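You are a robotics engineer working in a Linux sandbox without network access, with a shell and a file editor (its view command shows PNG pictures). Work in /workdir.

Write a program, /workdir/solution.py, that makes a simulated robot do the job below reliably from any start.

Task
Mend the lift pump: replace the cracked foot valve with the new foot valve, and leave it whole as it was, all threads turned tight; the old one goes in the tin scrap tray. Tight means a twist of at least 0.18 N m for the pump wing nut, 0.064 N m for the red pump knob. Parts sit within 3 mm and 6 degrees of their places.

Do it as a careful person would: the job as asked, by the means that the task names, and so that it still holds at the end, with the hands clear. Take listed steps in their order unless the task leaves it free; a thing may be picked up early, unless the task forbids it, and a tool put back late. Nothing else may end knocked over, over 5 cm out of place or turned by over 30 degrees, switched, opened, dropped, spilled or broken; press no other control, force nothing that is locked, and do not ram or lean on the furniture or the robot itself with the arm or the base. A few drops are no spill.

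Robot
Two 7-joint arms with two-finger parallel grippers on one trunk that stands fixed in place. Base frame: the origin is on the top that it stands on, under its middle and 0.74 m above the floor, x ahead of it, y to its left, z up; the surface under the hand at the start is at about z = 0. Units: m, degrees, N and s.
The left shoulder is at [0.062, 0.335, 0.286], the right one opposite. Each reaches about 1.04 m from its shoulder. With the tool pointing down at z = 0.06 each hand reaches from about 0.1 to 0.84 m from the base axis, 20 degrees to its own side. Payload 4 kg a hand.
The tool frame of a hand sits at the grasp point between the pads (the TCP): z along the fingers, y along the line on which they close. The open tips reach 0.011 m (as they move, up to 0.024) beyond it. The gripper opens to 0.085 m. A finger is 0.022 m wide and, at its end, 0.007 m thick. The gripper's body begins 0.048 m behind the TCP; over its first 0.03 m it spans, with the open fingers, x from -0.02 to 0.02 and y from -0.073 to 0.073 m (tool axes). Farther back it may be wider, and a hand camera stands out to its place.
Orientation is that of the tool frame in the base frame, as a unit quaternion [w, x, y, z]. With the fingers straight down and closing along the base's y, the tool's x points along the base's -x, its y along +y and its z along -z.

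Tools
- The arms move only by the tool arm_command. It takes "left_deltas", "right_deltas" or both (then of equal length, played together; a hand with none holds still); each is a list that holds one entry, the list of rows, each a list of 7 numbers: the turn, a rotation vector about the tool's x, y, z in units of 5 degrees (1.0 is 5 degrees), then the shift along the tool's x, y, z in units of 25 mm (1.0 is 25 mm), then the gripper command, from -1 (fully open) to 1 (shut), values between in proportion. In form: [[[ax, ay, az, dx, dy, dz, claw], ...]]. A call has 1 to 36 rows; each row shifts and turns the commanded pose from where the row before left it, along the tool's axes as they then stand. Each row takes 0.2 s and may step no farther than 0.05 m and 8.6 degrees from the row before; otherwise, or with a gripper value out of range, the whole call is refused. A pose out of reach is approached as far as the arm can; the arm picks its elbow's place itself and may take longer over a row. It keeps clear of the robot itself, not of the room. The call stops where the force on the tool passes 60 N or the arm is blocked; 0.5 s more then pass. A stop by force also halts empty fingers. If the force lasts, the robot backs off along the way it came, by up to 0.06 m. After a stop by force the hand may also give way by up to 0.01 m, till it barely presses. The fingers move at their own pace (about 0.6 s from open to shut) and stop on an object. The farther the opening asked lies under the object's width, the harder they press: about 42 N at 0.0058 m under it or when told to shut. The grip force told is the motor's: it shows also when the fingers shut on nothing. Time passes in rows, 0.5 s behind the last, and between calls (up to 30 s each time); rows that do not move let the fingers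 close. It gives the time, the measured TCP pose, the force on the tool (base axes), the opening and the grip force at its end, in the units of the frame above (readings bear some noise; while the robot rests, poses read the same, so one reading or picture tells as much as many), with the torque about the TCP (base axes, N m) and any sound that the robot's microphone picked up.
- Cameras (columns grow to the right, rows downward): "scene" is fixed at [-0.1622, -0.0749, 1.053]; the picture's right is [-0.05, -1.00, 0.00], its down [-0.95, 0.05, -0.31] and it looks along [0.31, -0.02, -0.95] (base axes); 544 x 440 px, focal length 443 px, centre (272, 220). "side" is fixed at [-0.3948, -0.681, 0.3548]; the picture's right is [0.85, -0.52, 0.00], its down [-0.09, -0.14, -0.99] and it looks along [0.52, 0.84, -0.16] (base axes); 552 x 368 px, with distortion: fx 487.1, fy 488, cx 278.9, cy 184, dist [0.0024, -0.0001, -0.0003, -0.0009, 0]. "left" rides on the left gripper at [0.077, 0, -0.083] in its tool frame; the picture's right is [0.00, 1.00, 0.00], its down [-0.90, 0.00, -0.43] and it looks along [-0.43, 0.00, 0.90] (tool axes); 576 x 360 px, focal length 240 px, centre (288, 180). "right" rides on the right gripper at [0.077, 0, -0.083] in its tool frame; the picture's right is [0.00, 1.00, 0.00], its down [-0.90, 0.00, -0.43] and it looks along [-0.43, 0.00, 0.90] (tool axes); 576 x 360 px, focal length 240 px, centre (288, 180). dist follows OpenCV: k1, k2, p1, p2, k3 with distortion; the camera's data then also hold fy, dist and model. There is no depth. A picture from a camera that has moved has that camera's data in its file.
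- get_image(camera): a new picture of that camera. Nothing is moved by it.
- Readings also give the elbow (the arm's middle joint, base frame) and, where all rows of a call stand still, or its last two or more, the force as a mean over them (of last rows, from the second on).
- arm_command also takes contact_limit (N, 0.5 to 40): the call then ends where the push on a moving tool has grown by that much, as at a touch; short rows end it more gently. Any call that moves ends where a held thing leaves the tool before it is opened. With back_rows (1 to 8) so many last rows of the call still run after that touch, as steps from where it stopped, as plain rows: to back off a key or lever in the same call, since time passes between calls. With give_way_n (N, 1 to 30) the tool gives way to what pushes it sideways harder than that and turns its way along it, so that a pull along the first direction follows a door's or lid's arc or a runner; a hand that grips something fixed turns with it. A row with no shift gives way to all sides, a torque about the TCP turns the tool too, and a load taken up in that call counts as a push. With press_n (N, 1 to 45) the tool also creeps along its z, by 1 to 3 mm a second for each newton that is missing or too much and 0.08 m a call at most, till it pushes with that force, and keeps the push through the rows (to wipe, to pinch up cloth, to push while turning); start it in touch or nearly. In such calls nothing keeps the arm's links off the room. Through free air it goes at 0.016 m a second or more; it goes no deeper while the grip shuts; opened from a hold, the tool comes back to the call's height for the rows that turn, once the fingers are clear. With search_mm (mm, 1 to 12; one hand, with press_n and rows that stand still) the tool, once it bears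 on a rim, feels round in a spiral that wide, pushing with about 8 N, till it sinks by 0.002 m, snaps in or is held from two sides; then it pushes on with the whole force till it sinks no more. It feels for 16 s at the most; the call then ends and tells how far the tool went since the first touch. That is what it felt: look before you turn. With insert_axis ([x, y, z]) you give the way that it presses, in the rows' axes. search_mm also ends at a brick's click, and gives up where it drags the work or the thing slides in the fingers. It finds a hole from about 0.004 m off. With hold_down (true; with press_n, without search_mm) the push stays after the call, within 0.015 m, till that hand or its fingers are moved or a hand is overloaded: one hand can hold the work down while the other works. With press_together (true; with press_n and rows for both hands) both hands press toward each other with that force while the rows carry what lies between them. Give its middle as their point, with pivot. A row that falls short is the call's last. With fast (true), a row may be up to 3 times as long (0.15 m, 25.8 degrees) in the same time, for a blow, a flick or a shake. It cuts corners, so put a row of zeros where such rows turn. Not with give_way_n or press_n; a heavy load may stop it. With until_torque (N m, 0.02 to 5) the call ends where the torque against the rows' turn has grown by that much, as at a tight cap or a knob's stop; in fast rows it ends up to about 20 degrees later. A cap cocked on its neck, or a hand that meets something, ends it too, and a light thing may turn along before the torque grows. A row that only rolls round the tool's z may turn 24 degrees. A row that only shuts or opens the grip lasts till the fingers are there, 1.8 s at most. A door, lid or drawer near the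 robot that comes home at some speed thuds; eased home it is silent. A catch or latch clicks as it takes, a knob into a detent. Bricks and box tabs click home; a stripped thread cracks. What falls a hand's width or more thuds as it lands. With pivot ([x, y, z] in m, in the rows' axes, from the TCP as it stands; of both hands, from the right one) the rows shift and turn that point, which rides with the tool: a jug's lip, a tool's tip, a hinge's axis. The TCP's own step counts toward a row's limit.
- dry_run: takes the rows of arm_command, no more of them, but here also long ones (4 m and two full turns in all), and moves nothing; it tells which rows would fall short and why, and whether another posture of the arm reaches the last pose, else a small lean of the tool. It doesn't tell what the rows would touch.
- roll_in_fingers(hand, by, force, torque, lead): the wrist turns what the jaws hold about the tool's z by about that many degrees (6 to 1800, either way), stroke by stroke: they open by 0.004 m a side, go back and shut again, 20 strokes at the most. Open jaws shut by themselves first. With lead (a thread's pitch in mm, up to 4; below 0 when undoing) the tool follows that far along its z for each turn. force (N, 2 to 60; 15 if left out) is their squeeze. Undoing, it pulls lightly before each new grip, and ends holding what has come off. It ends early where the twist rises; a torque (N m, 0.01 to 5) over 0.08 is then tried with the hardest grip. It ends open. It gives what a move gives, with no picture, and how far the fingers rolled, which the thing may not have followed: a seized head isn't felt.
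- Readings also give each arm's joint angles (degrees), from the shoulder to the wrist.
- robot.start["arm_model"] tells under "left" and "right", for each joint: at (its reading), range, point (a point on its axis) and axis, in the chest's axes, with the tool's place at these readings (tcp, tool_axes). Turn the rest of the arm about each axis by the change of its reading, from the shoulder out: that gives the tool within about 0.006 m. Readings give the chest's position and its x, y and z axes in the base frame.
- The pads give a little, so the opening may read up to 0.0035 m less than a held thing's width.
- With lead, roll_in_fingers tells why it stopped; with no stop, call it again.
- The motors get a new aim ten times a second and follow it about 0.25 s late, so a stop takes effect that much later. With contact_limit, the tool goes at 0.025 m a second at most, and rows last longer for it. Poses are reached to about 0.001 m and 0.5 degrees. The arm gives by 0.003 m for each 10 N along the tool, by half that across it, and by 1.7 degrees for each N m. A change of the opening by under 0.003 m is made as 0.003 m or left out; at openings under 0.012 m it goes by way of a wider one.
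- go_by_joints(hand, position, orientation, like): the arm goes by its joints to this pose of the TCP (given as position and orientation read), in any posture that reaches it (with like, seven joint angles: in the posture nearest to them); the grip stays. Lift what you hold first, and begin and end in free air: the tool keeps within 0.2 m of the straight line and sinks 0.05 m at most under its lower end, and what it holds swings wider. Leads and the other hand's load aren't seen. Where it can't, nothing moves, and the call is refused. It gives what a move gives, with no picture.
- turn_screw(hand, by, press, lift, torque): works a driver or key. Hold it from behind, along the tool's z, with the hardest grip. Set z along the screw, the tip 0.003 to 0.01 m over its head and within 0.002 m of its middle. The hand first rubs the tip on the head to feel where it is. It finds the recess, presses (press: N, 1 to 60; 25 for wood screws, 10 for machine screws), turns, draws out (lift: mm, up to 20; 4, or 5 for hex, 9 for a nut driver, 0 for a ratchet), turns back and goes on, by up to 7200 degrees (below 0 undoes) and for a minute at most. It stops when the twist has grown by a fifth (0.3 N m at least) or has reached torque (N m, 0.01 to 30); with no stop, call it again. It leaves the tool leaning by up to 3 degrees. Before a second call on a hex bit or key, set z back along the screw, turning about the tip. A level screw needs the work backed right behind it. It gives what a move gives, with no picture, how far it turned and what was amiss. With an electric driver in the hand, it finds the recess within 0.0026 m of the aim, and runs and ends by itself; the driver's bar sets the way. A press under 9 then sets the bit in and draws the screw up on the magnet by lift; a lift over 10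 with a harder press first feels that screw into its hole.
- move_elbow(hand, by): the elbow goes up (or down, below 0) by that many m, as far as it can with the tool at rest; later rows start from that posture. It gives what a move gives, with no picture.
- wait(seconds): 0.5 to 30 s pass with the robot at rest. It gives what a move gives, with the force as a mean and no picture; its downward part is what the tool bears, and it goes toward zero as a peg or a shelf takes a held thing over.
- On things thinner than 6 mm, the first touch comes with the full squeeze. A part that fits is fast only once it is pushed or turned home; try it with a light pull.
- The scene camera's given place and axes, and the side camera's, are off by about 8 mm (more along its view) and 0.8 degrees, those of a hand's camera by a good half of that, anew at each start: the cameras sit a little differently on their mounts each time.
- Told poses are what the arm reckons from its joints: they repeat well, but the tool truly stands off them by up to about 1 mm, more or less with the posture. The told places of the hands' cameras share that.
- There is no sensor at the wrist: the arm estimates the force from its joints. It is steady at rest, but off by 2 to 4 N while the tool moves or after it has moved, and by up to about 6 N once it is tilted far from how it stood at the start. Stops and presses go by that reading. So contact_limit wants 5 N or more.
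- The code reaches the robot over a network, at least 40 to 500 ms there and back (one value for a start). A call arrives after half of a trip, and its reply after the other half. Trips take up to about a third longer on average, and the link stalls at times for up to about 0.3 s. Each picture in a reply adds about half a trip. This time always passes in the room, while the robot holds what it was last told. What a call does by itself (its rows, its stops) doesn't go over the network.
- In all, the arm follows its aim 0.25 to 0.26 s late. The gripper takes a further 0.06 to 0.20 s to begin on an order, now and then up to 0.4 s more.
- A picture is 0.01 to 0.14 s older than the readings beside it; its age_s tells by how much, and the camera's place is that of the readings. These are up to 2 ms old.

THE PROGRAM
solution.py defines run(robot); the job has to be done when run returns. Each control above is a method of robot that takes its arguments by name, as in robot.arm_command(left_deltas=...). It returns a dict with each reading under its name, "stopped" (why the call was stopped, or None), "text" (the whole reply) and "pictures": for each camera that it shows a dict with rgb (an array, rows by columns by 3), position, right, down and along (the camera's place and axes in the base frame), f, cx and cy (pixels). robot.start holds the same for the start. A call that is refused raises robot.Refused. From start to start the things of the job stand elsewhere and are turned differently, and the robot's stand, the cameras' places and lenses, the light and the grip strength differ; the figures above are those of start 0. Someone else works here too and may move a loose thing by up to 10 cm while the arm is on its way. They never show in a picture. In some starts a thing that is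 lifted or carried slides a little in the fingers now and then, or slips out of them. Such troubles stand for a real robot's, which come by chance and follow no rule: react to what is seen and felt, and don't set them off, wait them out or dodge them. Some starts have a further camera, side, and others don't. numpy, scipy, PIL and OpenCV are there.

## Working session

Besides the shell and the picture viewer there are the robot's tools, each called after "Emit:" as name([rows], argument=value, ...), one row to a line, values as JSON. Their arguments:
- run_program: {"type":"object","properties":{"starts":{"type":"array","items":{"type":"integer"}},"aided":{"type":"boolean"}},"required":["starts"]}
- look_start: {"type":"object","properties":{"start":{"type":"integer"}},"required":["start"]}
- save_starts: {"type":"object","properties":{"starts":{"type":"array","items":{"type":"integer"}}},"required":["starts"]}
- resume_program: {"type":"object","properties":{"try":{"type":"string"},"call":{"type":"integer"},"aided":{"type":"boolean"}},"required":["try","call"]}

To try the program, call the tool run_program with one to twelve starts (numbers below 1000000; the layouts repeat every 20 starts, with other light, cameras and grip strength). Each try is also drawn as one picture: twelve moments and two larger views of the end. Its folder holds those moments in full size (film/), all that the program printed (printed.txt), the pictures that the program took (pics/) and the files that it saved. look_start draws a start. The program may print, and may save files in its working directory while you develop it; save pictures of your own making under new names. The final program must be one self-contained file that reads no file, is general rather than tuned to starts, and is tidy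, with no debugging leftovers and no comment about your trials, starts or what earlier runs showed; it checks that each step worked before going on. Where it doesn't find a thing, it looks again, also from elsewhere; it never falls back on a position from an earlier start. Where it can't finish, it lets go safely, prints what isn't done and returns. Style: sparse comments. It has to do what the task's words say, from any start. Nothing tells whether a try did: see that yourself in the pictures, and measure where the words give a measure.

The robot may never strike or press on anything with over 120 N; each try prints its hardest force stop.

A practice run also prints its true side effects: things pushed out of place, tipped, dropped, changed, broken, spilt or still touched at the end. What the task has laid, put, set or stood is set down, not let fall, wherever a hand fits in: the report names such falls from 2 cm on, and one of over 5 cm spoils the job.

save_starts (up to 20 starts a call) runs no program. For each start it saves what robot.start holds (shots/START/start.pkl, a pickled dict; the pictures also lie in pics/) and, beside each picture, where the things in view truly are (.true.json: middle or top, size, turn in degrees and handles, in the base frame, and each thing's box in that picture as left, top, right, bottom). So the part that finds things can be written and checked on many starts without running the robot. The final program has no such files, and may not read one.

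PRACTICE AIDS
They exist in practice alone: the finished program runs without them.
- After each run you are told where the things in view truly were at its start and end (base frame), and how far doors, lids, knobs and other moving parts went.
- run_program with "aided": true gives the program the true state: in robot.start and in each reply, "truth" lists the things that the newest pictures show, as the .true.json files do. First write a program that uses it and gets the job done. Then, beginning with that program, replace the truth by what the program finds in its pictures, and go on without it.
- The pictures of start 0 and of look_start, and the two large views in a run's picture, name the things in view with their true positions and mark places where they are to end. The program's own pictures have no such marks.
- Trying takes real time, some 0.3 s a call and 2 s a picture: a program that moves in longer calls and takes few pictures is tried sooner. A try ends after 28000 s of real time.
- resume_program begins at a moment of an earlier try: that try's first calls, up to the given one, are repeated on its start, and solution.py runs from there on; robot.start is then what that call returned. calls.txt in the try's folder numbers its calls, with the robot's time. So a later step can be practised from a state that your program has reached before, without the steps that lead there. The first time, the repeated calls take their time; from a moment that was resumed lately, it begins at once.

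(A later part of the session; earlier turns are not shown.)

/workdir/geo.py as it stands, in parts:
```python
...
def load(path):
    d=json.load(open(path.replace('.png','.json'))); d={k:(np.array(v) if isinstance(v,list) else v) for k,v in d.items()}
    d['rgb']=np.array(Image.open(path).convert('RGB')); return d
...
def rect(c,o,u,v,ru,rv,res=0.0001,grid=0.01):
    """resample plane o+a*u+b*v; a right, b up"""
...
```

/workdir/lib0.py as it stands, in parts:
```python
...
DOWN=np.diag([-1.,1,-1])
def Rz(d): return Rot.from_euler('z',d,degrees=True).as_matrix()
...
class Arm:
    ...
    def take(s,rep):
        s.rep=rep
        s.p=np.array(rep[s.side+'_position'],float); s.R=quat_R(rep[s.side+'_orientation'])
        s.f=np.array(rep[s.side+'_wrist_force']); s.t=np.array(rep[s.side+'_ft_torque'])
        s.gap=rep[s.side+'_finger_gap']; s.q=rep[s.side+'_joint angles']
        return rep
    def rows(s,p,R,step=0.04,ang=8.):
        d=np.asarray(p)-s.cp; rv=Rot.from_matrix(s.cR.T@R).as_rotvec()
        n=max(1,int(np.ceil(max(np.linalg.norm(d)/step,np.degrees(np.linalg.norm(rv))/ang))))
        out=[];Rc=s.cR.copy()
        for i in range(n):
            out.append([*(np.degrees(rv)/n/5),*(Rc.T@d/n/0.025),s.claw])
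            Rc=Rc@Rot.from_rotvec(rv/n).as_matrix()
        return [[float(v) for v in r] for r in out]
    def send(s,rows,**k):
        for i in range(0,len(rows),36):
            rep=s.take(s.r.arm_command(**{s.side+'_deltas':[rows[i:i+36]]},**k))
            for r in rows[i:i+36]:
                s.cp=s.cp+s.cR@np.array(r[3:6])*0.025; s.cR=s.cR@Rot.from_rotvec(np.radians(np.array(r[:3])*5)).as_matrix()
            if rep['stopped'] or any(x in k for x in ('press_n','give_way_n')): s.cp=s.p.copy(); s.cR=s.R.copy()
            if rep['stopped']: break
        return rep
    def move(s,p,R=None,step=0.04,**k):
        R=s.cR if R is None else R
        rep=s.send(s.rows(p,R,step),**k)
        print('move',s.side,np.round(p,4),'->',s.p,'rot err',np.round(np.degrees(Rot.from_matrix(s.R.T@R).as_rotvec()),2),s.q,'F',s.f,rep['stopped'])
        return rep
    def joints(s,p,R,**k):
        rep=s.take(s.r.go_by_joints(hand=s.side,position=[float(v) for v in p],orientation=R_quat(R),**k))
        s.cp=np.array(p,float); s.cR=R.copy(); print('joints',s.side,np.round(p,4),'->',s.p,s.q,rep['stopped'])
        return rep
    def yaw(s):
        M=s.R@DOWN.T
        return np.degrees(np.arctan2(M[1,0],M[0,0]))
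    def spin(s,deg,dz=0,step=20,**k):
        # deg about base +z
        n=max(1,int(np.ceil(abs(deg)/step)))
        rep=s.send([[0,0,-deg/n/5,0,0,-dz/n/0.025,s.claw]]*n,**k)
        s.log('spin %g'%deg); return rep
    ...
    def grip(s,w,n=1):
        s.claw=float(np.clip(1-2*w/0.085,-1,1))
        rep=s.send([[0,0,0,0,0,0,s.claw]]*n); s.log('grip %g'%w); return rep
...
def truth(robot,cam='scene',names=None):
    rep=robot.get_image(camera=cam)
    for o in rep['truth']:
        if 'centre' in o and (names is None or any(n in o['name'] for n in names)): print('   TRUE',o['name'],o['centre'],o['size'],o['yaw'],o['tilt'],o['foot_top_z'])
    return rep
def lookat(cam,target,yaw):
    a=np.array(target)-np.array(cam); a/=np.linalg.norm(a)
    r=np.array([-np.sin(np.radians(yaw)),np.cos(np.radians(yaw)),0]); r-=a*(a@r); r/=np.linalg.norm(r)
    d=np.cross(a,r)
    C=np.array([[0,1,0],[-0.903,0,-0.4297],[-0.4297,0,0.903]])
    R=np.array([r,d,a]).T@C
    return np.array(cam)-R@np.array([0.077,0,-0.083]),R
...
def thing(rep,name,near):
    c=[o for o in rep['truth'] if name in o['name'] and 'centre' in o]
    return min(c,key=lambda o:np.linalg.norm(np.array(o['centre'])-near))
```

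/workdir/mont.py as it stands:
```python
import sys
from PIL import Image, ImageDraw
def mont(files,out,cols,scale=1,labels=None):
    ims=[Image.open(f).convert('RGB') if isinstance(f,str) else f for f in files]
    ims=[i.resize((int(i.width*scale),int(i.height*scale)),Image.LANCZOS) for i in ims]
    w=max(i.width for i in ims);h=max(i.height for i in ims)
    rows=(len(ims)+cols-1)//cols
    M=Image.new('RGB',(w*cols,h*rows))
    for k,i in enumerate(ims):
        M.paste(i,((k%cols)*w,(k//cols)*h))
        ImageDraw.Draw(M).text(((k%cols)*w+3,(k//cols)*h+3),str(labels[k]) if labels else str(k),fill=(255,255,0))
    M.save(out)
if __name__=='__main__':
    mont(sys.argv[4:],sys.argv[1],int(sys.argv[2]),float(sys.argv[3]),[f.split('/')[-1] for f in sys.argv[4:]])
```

Emit:
resume_program(try="007_start0", call=14, aided=true)

```text
start 0: the program ran to its end; ended at 147 s after 90 calls; force stops 0; side effects: pump nut1 is still touched; picture: runs/008_start0/film.png
truly, at the start (base frame, m): new foot valve middle [0.031, -0.11, 0.011], turned -149.0 degrees; pump barrel middle [0.19, -0.045, 0.075], turned -90.0 degrees; pump plunger middle [0.21, -0.045, 0.119], turned -90.0 degrees; white rod guide middle [0.21, -0.045, 0.123], turned -90.0 degrees; pump cover middle [0.21, -0.045, 0.142], turned -90.0 degrees; pump wing nut middle [0.21, 0.011, 0.153], turned -90.0 degrees; pump wing nut middle [0.21, -0.101, 0.153], turned -90.0 degrees; red pump knob middle [0.21, -0.045, 0.195], turned -90.0 degrees; tin scrap tray top [0.3, 0.136, 0.004], turned -111.0 degrees; leaflet middle [0.575, 0.014, 0.133], turned -99.0 degrees; tin scrap tray middle [0.3, 0.136, 0.012], turned -111.0 degrees
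truly, at the end (base frame, m): new foot valve middle [0.031, -0.11, 0.011], turned -149.0 degrees; pump barrel middle [0.19, -0.045, 0.075], turned -90.0 degrees; pump plunger middle [0.21, -0.045, 0.119], turned -90.0 degrees; white rod guide middle [0.21, -0.045, 0.123], turned -90.0 degrees; pump cover middle [0.21, -0.045, 0.142], turned -90.0 degrees; pump wing nut middle [0.21, 0.011, 0.153], turned -90.0 degrees; pump wing nut middle [0.21, -0.101, 0.158], turned -41.0 degrees; red pump knob middle [0.21, -0.045, 0.195], turned -90.0 degrees; tin scrap tray top [0.3, 0.136, 0.004], turned -111.0 degrees; tin scrap tray middle [0.3, 0.136, 0.012], turned -111.0 degrees; leaflet middle [0.575, 0.014, 0.133], turned -99.0 degrees
2 0.0375 0.0375 [ 0.2099 -0.1011  0.1706] [-0.1 -1.1  0.1] 0.06 [0.21, -0.101, 0.154] -133.0 0 [0.143, 0.165] [0.21, -0.045, 0.195] None []
3 0.0147 0.0147 [ 0.2099 -0.1015  0.1713] [-0.7 -0.9  0.8] -0.04 [0.21, -0.101, 0.154] -44.0 0 [0.143, 0.165] [0.21, -0.045, 0.195] None []
4 0.038 0.038 [ 0.2098 -0.101   0.1717] [-0.7 -0.1 -0.6] -0.02 [0.21, -0.101, 0.154] 47.0 0 [0.143, 0.165] [0.21, -0.045, 0.195] None []
5 0.0147 0.0147 [ 0.2098 -0.1011  0.1723] [ 0.3 -0.5  1.5] 0.05 [0.21, -0.101, 0.155] 137.0 0 [0.144, 0.166] [0.21, -0.045, 0.195] None []
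6 0.038 0.038 [ 0.21   -0.1012  0.1729] [0.7 0.8 0.6] 0.13 [0.21, -0.101, 0.155] -132.0 0 [0.144, 0.166] [0.21, -0.045, 0.195] None []
7 0.0147 0.0147 [ 0.2099 -0.1011  0.1734] [-0.9 -0.7  0. ] 0.03 [0.21, -0.101, 0.155] -43.0 0 [0.144, 0.166] [0.21, -0.045, 0.195] None []
8 0.038 0.038 [ 0.2099 -0.1012  0.1741] [-0.3 -0.9  0. ] 0.07 [0.21, -0.101, 0.155] 47.0 0 [0.144, 0.166] [0.21, -0.045, 0.195] None []
9 0.0147 0.0147 [ 0.2096 -0.1009  0.1749] [-4.   0.2  0.5] 0.08 [0.21, -0.101, 0.156] 138.0 0 [0.145, 0.167] [0.21, -0.045, 0.195] None []
10 0.038 0.038 [ 0.21   -0.1014  0.1752] [-0.4 -0.7  0.9] 0.18 [0.21, -0.101, 0.156] -132.0 0 [0.145, 0.167] [0.21, -0.045, 0.195] None []
11 0.0147 0.0147 [ 0.2098 -0.1011  0.1754] [-1.9 -0.8  1.6] 0.15 [0.21, -0.101, 0.156] -42.0 0 [0.145, 0.167] [0.21, -0.045, 0.195] None []
12 0.038 0.038 [ 0.2097 -0.1009  0.1762] [-1.3 -0.4  0.1] -0.04 [0.21, -0.101, 0.156] 48.0 0 [0.145, 0.167] [0.21, -0.045, 0.195] None []
13 0.0147 0.0147 [ 0.2097 -0.1009  0.1761] [-1.7 -0.5  1.1] 0.02 [0.21, -0.101, 0.157] 138.0 0 [0.146, 0.168] [0.21, -0.045, 0.195] None []
14 0.038 0.038 [ 0.2099 -0.101   0.1768] [-1.1 -0.1  0.9] -0.02 [0.21, -0.101, 0.157] -132.0 0 [0.146, 0.168] [0.21, -0.045, 0.195] None []
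15 0.0147 0.0147 [ 0.2094 -0.1011  0.1773] [-1.4 -0.8  0.4] -0.03 [0.21, -0.101, 0.157] -42.0 0 [0.146, 0.168] [0.21, -0.045, 0.195] None []
16 0.038 0.038 [ 0.2094 -0.1008  0.178 ] [-1.4  1.3  2. ] 0.12 [0.21, -0.101, 0.157] 48.0 0 [0.146, 0.168] [0.21, -0.045, 0.195] None []
17 0.0147 0.0147 [ 0.2096 -0.1012  0.1786] [-1.3 -0.6  0.7] -0.06 [0.21, -0.101, 0.158] 138.0 0 [0.147, 0.169] [0.21, -0.045, 0.195] None []
18 0.038 0.038 [ 0.2095 -0.101   0.1791] [-2.1  0.2  0.1] 0.0 [0.21, -0.101, 0.158] -131.0 0 [0.147, 0.169] [0.21, -0.045, 0.195] None []
19 0.0147 0.0147 [ 0.2098 -0.101   0.1792] [-0.7 -1.4 -0.3] -0.11 [0.21, -0.101, 0.158] -41.0 0 [0.147, 0.169] [0.21, -0.045, 0.195] None []
```

```bash
cd /workdir; cat > e1.py <<'E'
def run(robot):
    A=Arm(robot,'right')
    c=np.array([0.21,-0.045,0.0]); n=c+[0,-0.056,0]
    A.quiet=True
    A.grip(0.045)
    A.send(A.rows(n+[0,0,0.174],Rz(-45)@DOWN))
    for k in range(20):
        A.grip(0.045)
        A.spin(-90)
        A.grip(0.035 if k%2==0 else 0.010)
        g0=A.gap
        A.spin(90,dz=0.0005 if k%2 else 0)
        o=thing(A.rep,'nut',n+[0,0,0.15]); kn=thing(A.rep,'knob',c)
        print(k,g0,A.gap,A.p,A.f,A.t[2],o['centre'],o['yaw'],o['tilt'],o['foot_top_z'],kn['centre'],A.rep['stopped'])
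        if k%2==1:
            z0=A.p[2]
            A.send(A.rows(A.cp+[0,0,0.002],A.cR)); print('   pull',round(A.p[2]-z0,4),A.f)
            if A.p[2]-z0>0.0014 and A.f[2]>-3: break
            A.send(A.rows(A.cp-[0,0,0.002],A.cR))
    robot.get_image(camera='right')
    A.move(A.cp+[0,0,0.02])
    truth(robot,'right',['nut'])
    A.move(A.cp+[0,-0.02,0.02],Rz(-90)@DOWN)
    truth(robot,'right',['nut'])
    L=Arm(robot,'left')
    p,R=lookat(c+[0.2,-0.03,0.17],c+[0,-0.04,0.17],180)
    L.move(p+[0,0.1,0.1],R); L.move(p,R)
    robot.get_image(camera='left')
E
cat lib0.py e1.py > solution.py; tail -1 runs/008_start0/calls.txt
```

```text
104 147.2 s get_image
```

Emit:
resume_program(try="008_start0", call=104, aided=true)

```text
start 0: the program ran to its end; ended at 185 s after 29 calls; force stops 0; side effects: pump nut1 is still touched; picture: runs/009_start0/film.png
truly, at the start (base frame, m): new foot valve middle [0.031, -0.11, 0.011], turned -149.0 degrees; pump barrel middle [0.19, -0.045, 0.075], turned -90.0 degrees; pump plunger middle [0.21, -0.045, 0.119], turned -90.0 degrees; white rod guide middle [0.21, -0.045, 0.123], turned -90.0 degrees; pump cover middle [0.21, -0.045, 0.142], turned -90.0 degrees; pump wing nut middle [0.21, 0.011, 0.153], turned -90.0 degrees; pump wing nut middle [0.21, -0.101, 0.153], turned -90.0 degrees; red pump knob middle [0.21, -0.045, 0.195], turned -90.0 degrees; tin scrap tray top [0.3, 0.136, 0.004], turned -111.0 degrees; leaflet middle [0.575, 0.014, 0.133], turned -99.0 degrees; tin scrap tray middle [0.3, 0.136, 0.012], turned -111.0 degrees
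truly, at the end (base frame, m): new foot valve middle [0.031, -0.11, 0.011], turned -149.0 degrees; pump barrel middle [0.19, -0.045, 0.075], turned -90.0 degrees; pump plunger middle [0.21, -0.045, 0.119], turned -90.0 degrees; white rod guide middle [0.21, -0.045, 0.123], turned -90.0 degrees; pump cover middle [0.21, -0.045, 0.142], turned -90.0 degrees; pump wing nut middle [0.21, 0.011, 0.153], turned -90.0 degrees; pump wing nut middle [0.21, -0.121, 0.201], turned -85.0 degrees; red pump knob middle [0.21, -0.045, 0.195], turned -90.0 degrees; tin scrap tray top [0.3, 0.136, 0.004], turned -111.0 degrees; tin scrap tray middle [0.3, 0.136, 0.012], turned -111.0 degrees; leaflet middle [0.575, 0.014, 0.133], turned -99.0 degrees
0 0.038 0.038 [ 0.2094 -0.1009  0.175 ] [-2.7 -1.   4.4] -0.05 [0.21, -0.101, 0.158] 49.0 0 [0.147, 0.169] [0.21, -0.045, 0.195] None
1 0.0147 0.0147 [ 0.2096 -0.1009  0.1745] [-1.7 -0.8  0.8] 0.09 [0.21, -0.101, 0.159] 140.0 0 [0.148, 0.17] [0.21, -0.045, 0.195] None
   pull 0.0001 [-1.9  0.6 -5.6]
2 0.038 0.038 [ 0.2093 -0.1007  0.1752] [-3.9 -1.6  4.5] 0.11 [0.21, -0.101, 0.159] -130.0 0 [0.148, 0.17] [0.21, -0.045, 0.195] None
3 0.0147 0.0147 [ 0.2099 -0.1009  0.175 ] [-0.6 -0.7  1.6] 0.13 [0.21, -0.101, 0.159] -40.0 0 [0.148, 0.17] [0.21, -0.045, 0.195] None
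   pull 0.0019 [-0.1 -1.4  1.1]
move right [ 0.21  -0.101  0.197] -> [ 0.2097 -0.1014  0.1974] rot err [ 0.    0.   -0.13] [17.9, 6.8, -41.8, 124.1, 5.9, 51.0, 71.7] F [-0.5  0.3  1.4] None
   TRUE pump wing nut [0.21, 0.011, 0.153] [0.038, 0.015, 0.022] -90.0 0 [0.142, 0.164]
   TRUE pump wing nut [0.21, -0.102, 0.182] [0.038, 0.015, 0.022] -40.0 0 [0.171, 0.193]
move right [ 0.21  -0.121  0.217] -> [ 0.2103 -0.1213  0.2171] rot err [ 0.16  0.   -0.08] [17.4, 1.0, -36.7, 124.1, 0.8, 55.1, 35.3] F [-0.7 -1.1 -0.9] None
   TRUE pump wing nut [0.21, 0.011, 0.153] [0.038, 0.015, 0.022] -90.0 0 [0.142, 0.164]
   TRUE pump wing nut [0.21, -0.121, 0.202] [0.038, 0.015, 0.022] -85.0 0 [0.191, 0.213]
move left [0.3021 0.0196 0.3039] -> [0.302  0.0196 0.302 ] rot err [-0.2   0.12 -0.02] [12.1, 54.5, -39.8, 65.3, -17.6, 112.2, -54.5] F [0.9 2.7 1. ] None
move left [ 0.3021 -0.0804  0.2039] -> [ 0.3021 -0.0797  0.2026] rot err [-0.04 -0.07  0.01] [23.6, 68.2, -38.0, 53.2, -15.5, 106.5, -55.9] F [-0.8  2.7  0.9] None
```

```bash
cd /workdir; d=$(ls -d runs/* | tail -1); tail -12 $d/calls.txt | tr '\n' ';'; python3 -c "
from geo import *
from mont import *
import glob
f=sorted(glob.glob('$d/pics/*left.png'))[-1]
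c=load(f)
im=rect(c,[0.21,-0.045,0],[0,1,0],[0,0,1],(-0.12,0.03),(0.125,0.235),0.00025)
mont(sorted(glob.glob('$d/pics/*right.png'))[-3:]+[f,Image.fromarray(im)],'v/a.png',3)
"
```

```text
122 172.2 s arm_command;123 173.5 s arm_command;124 175.5 s arm_command;125 176.2 s arm_command;126 176.2 s get_image;127 177.0 s arm_command;128 177.1 s get_image;129 178.9 s arm_command;130 178.9 s get_image;131 183.2 s arm_command;132 185.3 s arm_command;133 185.4 s get_image;
```

View /workdir/v/a.png

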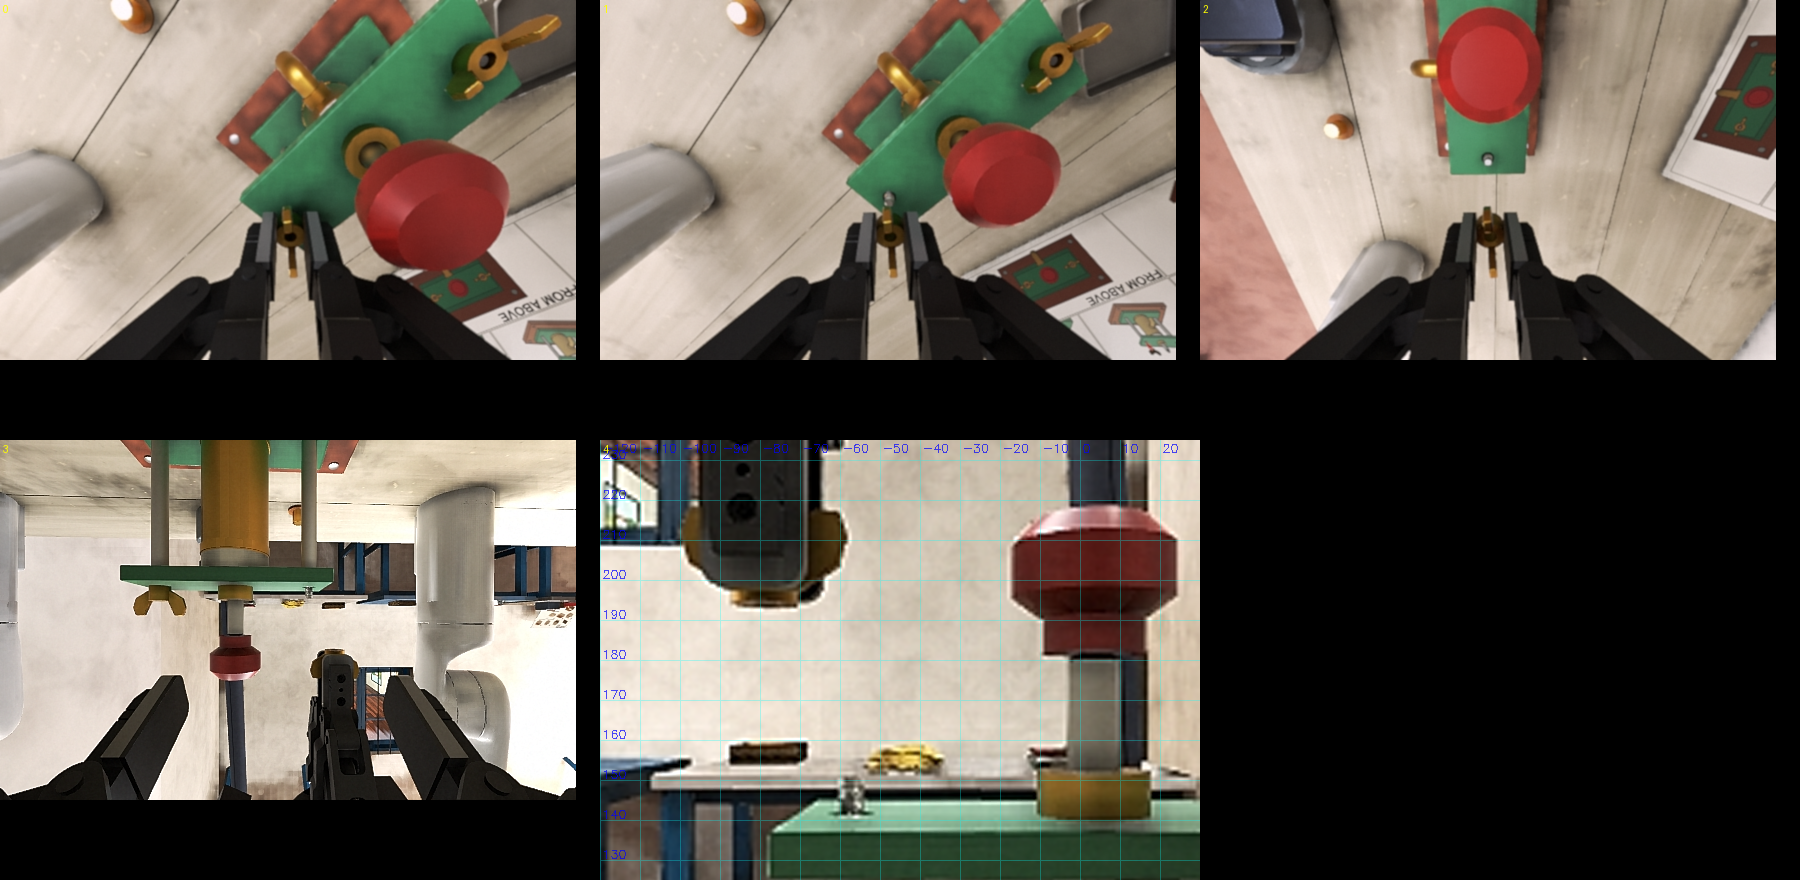

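```bash
cd /workdir; cat > e1.py <<'E'
def run(robot):
    A=Arm(robot,'right'); L=Arm(robot,'left')
    c=np.array([0.21,-0.045,0.0]); n=c+[0,0.056,0]
    A.quiet=True
    L.move([0.3,0.35,0.4],Rz(120)@DOWN)
    A.move([0.30,-0.16,0.25],Rz(-45)@DOWN)
    for r in ([0,0,0,0.14/25,0,0],[0,0,0,-0.06/25,0,0],[0,0,0.14/5,0,0,0],[0,0,0.04/5,0,0,0],[0,0,0,0.04/25,0,0]):
        p=A.p;y=A.yaw(); A.send([r+[A.claw]]*36); print(r,np.linalg.norm(A.p-p),A.yaw()-y)
    A.joints([0.33,-0.16,0.1],Rz(-90)@DOWN)
    A.move([0.33,-0.16,0.04])
    A.move([0.33,-0.16,0.015],contact_limit=5)
    A.grip(0.03)
    A.move([0.33,-0.16,0.25])
    A.move(n+[0.1,0,0.26])
    A.joints(n+[0,0,0.22],Rz(-90)@DOWN)
    A.move(n+[0,0,0.169])
    A.grip(0.005); A.spin(45); A.grip(0.03); A.spin(-35); A.grip(0.012); A.spin(22)
    A.grip(0.045); A.spin(13)
    for k in range(26):
        A.grip(0.045)
        A.spin(-90)
        A.grip(0.035 if k%2==0 else 0.010)
        A.spin(90,dz=0.0005 if k%2 else 0)
        if k%2==1 and k>20:
            z0=A.p[2]
            A.send(A.rows(A.cp+[0,0,0.002],A.cR)); print(k,'   pull',round(A.p[2]-z0,4),A.f)
            if A.p[2]-z0>0.0014 and A.f[2]>-3: break
            A.send(A.rows(A.cp-[0,0,0.002],A.cR))
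    A.move(A.cp+[0,0,0.08])
    A.move([0.39,-0.16,0.25],Rz(-90)@DOWN)
    A.move([0.39,-0.16,0.04])
    A.move([0.39,-0.16,0.015],contact_limit=5)
    A.grip(0.03)
    A.move([0.39,-0.16,0.26])
    A.grip(0.06)
    A.joints(c+[0,0,0.26],Rz(-180)@DOWN)
    A.move(c+[0,0,0.207])
    A.grip(0.03)
    for z in (0.24,0.25,0.255,0.26,0.27,0.28,0.29,0.31):
        A.move(c+[0,0,z],step=0.004)
        print([(o['name'][5:],o['centre'],o['yaw'],o['tilt']) for o in A.rep['truth'] if any(w in o['name'] for w in ('cover','guide','barrel','plunger'))])
    truth(robot,'side')
    truth(robot,'right',['xx'])
E
cat lib0.py e1.py > solution.py
```

```text
(no output)
```

Emit:
resume_program(try="009_start0", call=133, aided=true)

```text
start 0: the program ran to its end; ended at 427 s after 142 calls; force stops 0; side effects: pump knob is still touched; picture: runs/010_start0/film.png
truly, at the start (base frame, m): new foot valve middle [0.031, -0.11, 0.011], turned -149.0 degrees; pump barrel middle [0.19, -0.045, 0.075], turned -90.0 degrees; pump plunger middle [0.21, -0.045, 0.119], turned -90.0 degrees; white rod guide middle [0.21, -0.045, 0.123], turned -90.0 degrees; pump cover middle [0.21, -0.045, 0.142], turned -90.0 degrees; pump wing nut middle [0.21, 0.011, 0.153], turned -90.0 degrees; pump wing nut middle [0.21, -0.101, 0.153], turned -90.0 degrees; red pump knob middle [0.21, -0.045, 0.195], turned -90.0 degrees; tin scrap tray top [0.3, 0.136, 0.004], turned -111.0 degrees; leaflet middle [0.575, 0.014, 0.133], turned -99.0 degrees; tin scrap tray middle [0.3, 0.136, 0.012], turned -111.0 degrees
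truly, at the end (base frame, m): new foot valve middle [0.031, -0.11, 0.011], turned -149.0 degrees; pump barrel middle [0.19, -0.045, 0.075], turned -90.0 degrees; pump plunger middle [0.21, -0.045, 0.222], turned -90.0 degrees; white rod guide middle [0.21, -0.045, 0.185], turned -90.0 degrees; pump cover middle [0.21, -0.045, 0.204], turned -90.0 degrees; pump wing nut middle [0.391, -0.16, 0.011], turned -89.0 degrees; pump wing nut middle [0.33, -0.16, 0.011], turned -77.0 degrees; red pump knob middle [0.21, -0.045, 0.298], turned -90.0 degrees; cracked foot valve middle [0.21, -0.045, 0.041], turned -90.0 degrees; tin scrap tray top [0.3, 0.136, 0.004], turned -111.0 degrees; tin scrap tray middle [0.3, 0.136, 0.012], turned -111.0 degrees; leaflet middle [0.575, 0.014, 0.133], turned -99.0 degrees
3 -0.23] [79.7, 5.0, 19.5, 110.8, -2.0, 64.7, -59.6] F [-0.6 -1.7 -5.3] None
[('barrel', [0.19, -0.045, 0.075], -90.0, 0), ('plunger', [0.21, -0.045, 0.172], -90.0, 0), (' rod guide', [0.21, -0.045, 0.135], -90.0, 0), ('cover', [0.21, -0.045, 0.154], -90.0, 0)]
move right [ 0.21  -0.045  0.27 ] -> [ 0.2097 -0.0449  0.27  ] rot err [-0.    0.23 -0.23] [79.7, 4.4, 19.3, 109.4, -1.8, 66.6, -59.9] F [ 0.  -1.6 -5.9] None
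[('barrel', [0.19, -0.045, 0.075], -90.0, 0), ('plunger', [0.209, -0.045, 0.183], -90.0, 0), (' rod guide', [0.21, -0.045, 0.146], -90.0, 0), ('cover', [0.21, -0.045, 0.165], -90.0, 0)]
move right [ 0.21  -0.045  0.28 ] -> [ 0.2096 -0.045   0.2796] rot err [-0.    0.23 -0.23] [79.7, 3.8, 19.1, 108.1, -1.5, 68.4, -60.2] F [ 0.1 -1.8 -5.3] None
[('barrel', [0.19, -0.045, 0.075], -90.0, 0), ('plunger', [0.21, -0.045, 0.192], -90.0, 0), (' rod guide', [0.21, -0.045, 0.155], -90.0, 0), ('cover', [0.21, -0.045, 0.174], -90.0, 0)]
move right [ 0.21  -0.045  0.29 ] -> [ 0.2099 -0.0447  0.2895] rot err [-0.    0.23 -0.23] [79.6, 3.3, 18.9, 106.7, -1.3, 70.3, -60.4] F [-0.4 -0.5 -5.9] None
[('barrel', [0.19, -0.045, 0.075], -90.0, 0), ('plunger', [0.21, -0.045, 0.202], -90.0, 0), (' rod guide', [0.21, -0.044, 0.165], -90.0, 0), ('cover', [0.21, -0.044, 0.184], -90.0, 0)]
move right [ 0.21  -0.045  0.31 ] -> [ 0.21   -0.0452  0.3098] rot err [-0.    0.23 -0.23] [79.5, 2.4, 18.6, 103.8, -1.0, 74.1, -60.8] F [-0.3 -0.3 -5.6] None
[('barrel', [0.19, -0.045, 0.075], -90.0, 0), ('plunger', [0.21, -0.045, 0.222], -90.0, 0), (' rod guide', [0.21, -0.045, 0.185], -90.0, 0), ('cover', [0.21, -0.045, 0.204], -90.0, 0)]
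   TRUE new foot valve [0.031, -0.11, 0.011] [0.032, 0.032, 0.022] -149.0 0 [0.0, 0.022]
   TRUE pump barrel [0.19, -0.045, 0.075] [0.05, 0.088, 0.09] -90.0 0 [0.03, 0.12]
   TRUE pump plunger [0.21, -0.045, 0.222] [0.042, 0.041, 0.134] -90.0 0 [0.155, 0.289]
   TRUE white rod guide [0.21, -0.045, 0.185] [0.05, 0.049, 0.018] -90.0 0 [0.176, 0.194]
   TRUE pump cover [0.21, -0.045, 0.204] [0.138, 0.054, 0.02] -90.0 0 [0.194, 0.214]
   TRUE pump wing nut [0.391, -0.16, 0.011] [0.038, 0.015, 0.022] -89.0 0 [0.0, 0.022]
   TRUE pump wing nut [0.33, -0.16, 0.011] [0.038, 0.015, 0.022] -77.0 0 [0.0, 0.022]
   TRUE red pump knob [0.21, -0.045, 0.298] [0.038, 0.038, 0.031] -90.0 0 [0.282, 0.313]
   TRUE tin scrap tray [0.3, 0.136, 0.012] [0.1, 0.09, 0.024] -111.0 0 [0.0, 0.024]
   TRUE leaflet [0.575, 0.014, 0.133] [0.42, 0.193, 0.265] -99.0 0 [0.0, 0.265]
```

```bash
cd /workdir; d=$(ls -d runs/* | tail -1); head -22 $d/printed.txt | cut -c1-220; tail -1 $d/calls.txt; python3 mont.py v/a.png 2 1.3 $(ls $d/pics/*.png | tail -n 2)
```

```text
move left [0.3  0.35 0.4 ] -> [0.3006 0.3484 0.401 ] rot err [ 0.11  0.2  -0.  ] [-36.2, -10.5, -24.3, 97.4, -4.1, 92.3, 72.1] F [ 0.   1.  -0.6] None
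move right [ 0.3  -0.16  0.25] -> [ 0.3005 -0.16    0.25  ] rot err [-0.26 -0.02 -0.18] [7.4, 3.7, -29.1, 114.6, 2.1, 62.5, 97.4] F [-1.8  0.5  0.8] None
[0, 0, 0, 0.005600000000000001, 0, 0] 0.0033955853692699475 0.0004056390773712337
[0, 0, 0, -0.0024, 0, 0] 0.002839013913315701 0.0
[0, 0, 0.028000000000000004, 0, 0, 0] 0.00014142135623731355 -4.980320522666759
[0, 0, 0.008, 0, 0, 0] 0.0008124038404636159 -1.024484296289586
[0, 0, 0, 0.0016, 0, 0] 0.0 0.0
joints right [ 0.33 -0.16  0.1 ] -> [ 0.33   -0.1602  0.0998] [33.7, 21.5, 2.2, 126.9, -1.5, 31.7, 59.6] None
move right [ 0.33 -0.16  0.04] -> [ 0.3302 -0.1598  0.0397] rot err [ 0.  0. -0.] [32.9, 31.0, 1.1, 130.0, -1.8, 19.1, 59.8] F [ 0.2 -0.3  2. ] None
move right [ 0.33  -0.16   0.015] -> [ 0.3301 -0.1596  0.0266] rot err [ 0.  0. -0.] [32.6, 33.3, 0.8, 130.4, -1.7, 16.4, 59.6] F [-0.2 -1.1  1.9] stopped in row 1 (right hand): the force on the tool changed by as much a
move right [ 0.33 -0.16  0.25] -> [ 0.3299 -0.1609  0.2498] rot err [ 0.08 -0.08 -0.16] [31.7, 5.4, -0.2, 112.2, 0.0, 62.3, 58.1] F [-0.2 -1.   0.5] None
move right [0.31  0.011 0.26 ] -> [0.3104 0.0098 0.2603] rot err [0. 0. 0.] [49.5, 18.2, -5.3, 93.5, 1.8, 68.4, 34.8] F [ 0.  -0.5  0.1] None
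joints right [0.21  0.011 0.22 ] -> [0.2102 0.0109 0.2195] [61.7, 14.6, -5.3, 106.9, 1.5, 58.6, 22.3] None
move right [0.21  0.011 0.169] -> [0.2105 0.0107 0.1683] rot err [-0.08  0.24 -0.  ] [61.6, 19.1, -5.5, 112.0, 2.4, 49.2, 21.6] F [-1.6 -0.7  0.2] None
21    pull 0.0 [-0.1  0.6 -4.8]
23    pull 0.002 [-0.2 -1.1 -0.4]
move right [0.21  0.011 0.257] -> [0.2104 0.0108 0.2576] rot err [0.   0.   0.08] [50.6, 13.0, -18.8, 102.1, 4.5, 65.7, 64.2] F [ 0.8 -0.4 -0.5] None
move right [ 0.39 -0.16  0.25] -> [ 0.3905 -0.1611  0.2499] rot err [0.08 0.24 0.16] [26.3, 12.2, -1.1, 103.8, 0.6, 64.1, 62.5] F [-1.7  0.2  0.3] None
move right [ 0.39 -0.16  0.04] -> [ 0.3899 -0.1606  0.0392] rot err [0.   0.16 0.  ] [26.9, 34.4, -0.3, 120.4, 0.7, 25.3, 62.3] F [-1.8  0.2  2.4] None
move right [ 0.39  -0.16   0.015] -> [ 0.3908 -0.1601  0.0261] rot err [0.   0.16 0.  ] [26.8, 36.3, -0.3, 120.6, 0.9, 23.2, 62.1] F [-2.1 -0.3  4. ] stopped in row 1 (right hand): the force on the tool changed by as muc
move right [ 0.39 -0.16  0.26] -> [ 0.3893 -0.1606  0.2601] rot err [0. 0. 0.] [24.9, 11.6, -2.7, 102.5, 0.8, 65.9, 62.2] F [-0.3  0.1 -0.6] None
joints right [ 0.21  -0.045  0.26 ] -> [ 0.2102 -0.045   0.2603] [76.9, 5.0, 16.5, 110.7, -1.7, 64.6, -59.4] None
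275 426.9 s get_image
```

View /workdir/v/a.png

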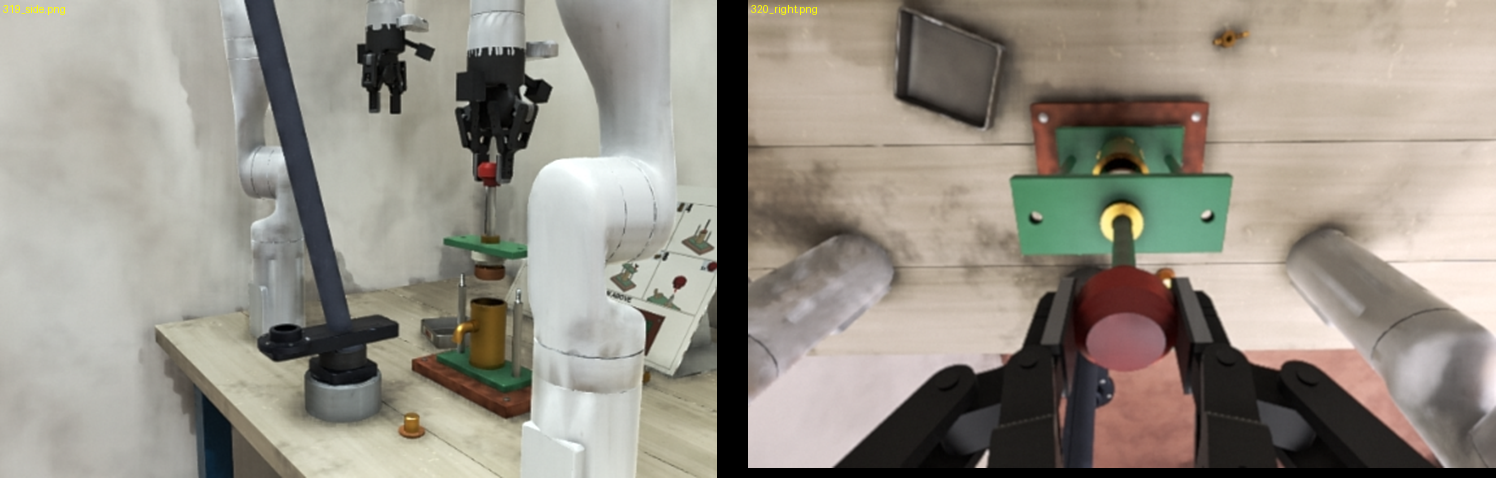

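```bash
cd /workdir; cat > e1.py <<'E'
def tr(A,*ws):
    print([(o['name'][-8:],o['centre'],o['yaw'],o['tilt']) for o in A.rep['truth'] if 'centre' in o and any(w in o['name'] for w in ws)])
def run(robot):
    A=Arm(robot,'right'); L=Arm(robot,'left')
    c=np.array([0.21,-0.045,0.0])
    A.quiet=True
    A.cp=c+[0,0,0.31]; A.cR=Rz(180)@DOWN; A.claw=1-2*0.03/0.085
    P=np.array([0.36,-0.32,0])
    A.move(P+[0,0,0.31],step=0.02); tr(A,'cover','plunger')
    A.move(P+[0,0,0.17],step=0.02)
    A.move(P+[0,0,0.15],contact_limit=6); tr(A,'cover','plunger')
    A.grip(0.06); tr(A,'cover','plunger')
    A.move(P+[0,0,0.26]); robot.get_image(camera='right')
    A.move(c+[0,0,0.26]); A.grip(0.075)
    A.move(c+[0,0,0.2]); robot.get_image(camera='right')
    A.move(c+[0,0,0.2],Rz(-90)@DOWN); robot.get_image(camera='right')
    A.move(c+[0,0,0.122],contact_limit=6); robot.get_image(camera='right')
    A.grip(0.04); print(A.gap); tr(A,'barrel')
    A.move(c+[0,0,0.135],step=0.003); tr(A,'barrel','cracked')
    A.move(c+[0,0,0.25],step=0.02); tr(A,'barrel','cracked')
    robot.get_image(camera='right'); robot.get_image(camera='side')
    P=np.array([0.22,-0.26,0])
    A.move(P+[0,0,0.25],step=0.02)
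    A.move(P+[0,0,0.105],step=0.02)
    A.move(P+[0,0,0.08],contact_limit=6)
    A.grip(0.075);tr(A,'barrel')
    A.move(P+[0,0,0.22])
    A.move(c+[0,0,0.22]); A.grip(0.04)
    A.move(c+[0,0,0.22],Rz(180)@DOWN)
    robot.get_image(camera='right')
    A.move(c+[0,0,0.18]);robot.get_image(camera='right')
    L.take(A.rep)
    A.move(c+[0,-0.2,0.3])
    p,R=lookat(c+[0.16,0.0,0.11],c+[0,0.0,0.05],180)
    L.move(p+[0,0.05,0.15],R); L.move(p,R)
    robot.get_image(camera='left')
E
cat lib0.py e1.py > solution.py
```

```text
(no output)
```

Emit:
resume_program(try="010_start0", call=275, aided=true)

```text
start 0: the program ran to its end; ended at 480 s after 34 calls; force stops 0; side effects: none; picture: runs/011_start0/film.png
truly, at the start (base frame, m): new foot valve middle [0.031, -0.11, 0.011], turned -149.0 degrees; pump barrel middle [0.19, -0.045, 0.075], turned -90.0 degrees; pump plunger middle [0.21, -0.045, 0.119], turned -90.0 degrees; white rod guide middle [0.21, -0.045, 0.123], turned -90.0 degrees; pump cover middle [0.21, -0.045, 0.142], turned -90.0 degrees; pump wing nut middle [0.21, 0.011, 0.153], turned -90.0 degrees; pump wing nut middle [0.21, -0.101, 0.153], turned -90.0 degrees; red pump knob middle [0.21, -0.045, 0.195], turned -90.0 degrees; tin scrap tray top [0.3, 0.136, 0.004], turned -111.0 degrees; leaflet middle [0.575, 0.014, 0.133], turned -99.0 degrees; tin scrap tray middle [0.3, 0.136, 0.012], turned -111.0 degrees
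truly, at the end (base frame, m): new foot valve middle [0.031, -0.11, 0.011], turned -149.0 degrees; pump barrel middle [0.168, -0.302, 0.019], turned -44.0 degrees; pump plunger middle [0.36, -0.32, 0.067], turned -90.0 degrees; white rod guide middle [0.36, -0.321, 0.03], turned -90.0 degrees; pump cover middle [0.36, -0.321, 0.049], turned -90.0 degrees; pump wing nut middle [0.39, -0.16, 0.011], turned -96.0 degrees; pump wing nut middle [0.33, -0.16, 0.011], turned -84.0 degrees; red pump knob middle [0.36, -0.32, 0.143], turned -90.0 degrees; cracked foot valve middle [0.21, -0.045, 0.041], turned -90.0 degrees; tin scrap tray top [0.3, 0.136, 0.004], turned -111.0 degrees; tin scrap tray middle [0.3, 0.136, 0.012], turned -111.0 degrees; leaflet middle [0.575, 0.014, 0.133], turned -99.0 degrees
4.1, 118.1, -5.1, 53.0, -55.5] F [-0.9  0.5  2.8] None
move right [ 0.21  -0.045  0.2  ] -> [ 0.2112 -0.0445  0.2004] rot err [ 0.   -0.32 -0.16] [72.3, 9.6, 12.1, 117.9, -2.7, 52.4, 31.1] F [-0.2  0.6  0.8] None
move right [ 0.21  -0.045  0.122] -> [ 0.2114 -0.0447  0.1224] rot err [ 0.   -0.32 -0.49] [69.8, 18.5, 10.1, 125.1, -5.7, 36.4, 33.9] F [0.  0.7 1.9] None
0.0488
[('p barrel', [0.191, -0.045, 0.075], -90.0, 1)]
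move right [ 0.21  -0.045  0.135] -> [ 0.2115 -0.0448  0.1361] rot err [ 0.08 -0.41 -0.32] [70.1, 16.7, 10.3, 124.1, -4.8, 39.1, 33.1] F [ 0.4  0.6 -3.7] None
[('p barrel', [0.191, -0.045, 0.089], -90.0, 0)]
move right [ 0.21  -0.045  0.25 ] -> [ 0.2113 -0.0452  0.2516] rot err [ 0.08 -0.24 -0.4 ] [70.5, 5.4, 9.6, 111.8, -1.1, 62.5, 29.2] F [ 0.5 -0.6 -4.6] None
[('p barrel', [0.191, -0.046, 0.205], -90.0, 0)]
move right [ 0.22 -0.26  0.25] -> [ 0.2199 -0.2595  0.2495] rot err [ 0.08 -0.08 -0.4 ] [61.8, -18.8, 26.9, 131.0, 9.1, 66.1, 49.8] F [-1.5  2.  -2.1] None
move right [ 0.22  -0.26   0.105] -> [ 0.2202 -0.2589  0.1322] rot err [ 0.   -0.16 -0.4 ] [-82.1, -15.1, -87.6, 145.2, -25.1, 38.2, 104.4] F [-0.6 -0.5 -2.3] None
move right [ 0.22 -0.26  0.08] -> [ 0.2219 -0.2589  0.1303] rot err [-0.4  -0.08 -0.4 ] [-85.1, -17.6, -88.1, 144.9, -28.4, 39.7, 109.5] F [-0.9 -0.6 -1.9] None
[('p barrel', [0.183, -0.262, 0.043], -82.0, 24)]
move right [ 0.22 -0.26  0.22] -> [ 0.2226 -0.2587  0.2699] rot err [-0.24 -0.24 -0.32] [-53.2, -28.5, -43.4, 125.6, -19.8, 77.0, 107.9] F [ 1.2 -1.1  0.7] None
move right [ 0.21  -0.045  0.22 ] -> [ 0.2132 -0.0441  0.2694] rot err [-0.49 -0.   -0.32] [-59.4, -42.6, -73.1, 107.0, -40.4, 88.9, 82.9] F [ 0.  -1.6  0.6] None
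move right [ 0.21  -0.045  0.22 ] -> [ 0.2138 -0.0439  0.2701] rot err [-0.11  0.34 -0.34] [-59.3, -42.5, -72.9, 107.1, -40.4, 88.8, -7.2] F [-0.5 -0.2  0.9] None
move right [ 0.21  -0.045  0.18 ] -> [ 0.2135 -0.0435  0.23  ] rot err [-0.11  0.34 -0.34] [-60.3, -42.0, -79.1, 112.1, -41.9, 81.0, -7.2] F [-0.2  0.1  1.6] None
move right [ 0.21  -0.245  0.3  ] -> [ 0.2127 -0.2434  0.3496] rot err [-0.46  0.34 -0.23] [-43.0, -28.9, -35.3, 112.7, -16.7, 91.9, 10.5] F [-0.1  2.  -1.1] None
move left [0.257  0.005  0.2538] -> [0.2567 0.0042 0.2529] rot err [-0.38  0.05  0.28] [22.4, 39.7, -28.3, 81.2, -14.1, 93.4, -46.8] F [-1.3  3.  -1.2] None
move left [ 0.257  -0.045   0.1038] -> [ 0.2574 -0.0442  0.1042] rot err [-0.11  0.05  0.04] [28.0, 55.4, -26.3, 81.4, -10.8, 77.2, -44.3] F [0.7 0.8 0.3] None
```

```bash
cd /workdir; d=$(ls -d runs/* | tail -1); grep -v '^move' $d/printed.txt | cut -c1-220; grep stopped $d/printed.txt | cut -c1-170; tail -1 $d/calls.txt; python3 mont.py v/a.png 3 1.1 $(ls $d/pics/*.png | tail -n 9)
```

```text
[(' plunger', [0.36, -0.321, 0.222], -90.0, 0), ('mp cover', [0.36, -0.322, 0.204], -90.0, 0)]
[(' plunger', [0.36, -0.32, 0.067], -90.0, 0), ('mp cover', [0.36, -0.321, 0.049], -90.0, 0)]
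[(' plunger', [0.36, -0.32, 0.067], -90.0, 0), ('mp cover', [0.36, -0.321, 0.049], -90.0, 0)]
0.0488
[('p barrel', [0.191, -0.045, 0.075], -90.0, 1)]
[('p barrel', [0.191, -0.045, 0.089], -90.0, 0)]
[('p barrel', [0.191, -0.046, 0.205], -90.0, 0)]
[('p barrel', [0.183, -0.262, 0.043], -82.0, 24)]
move right [ 0.36 -0.32  0.15] -> [ 0.3603 -0.3203  0.1555] rot err [0.23 0.11 0.23] [45.3, 16.1, 53.3, 126.7, -18.0, 45.0, 20.1] F [ 0.4 -0.4 -1.1] stopped in row 1 (rig
309 479.8 s get_image
```

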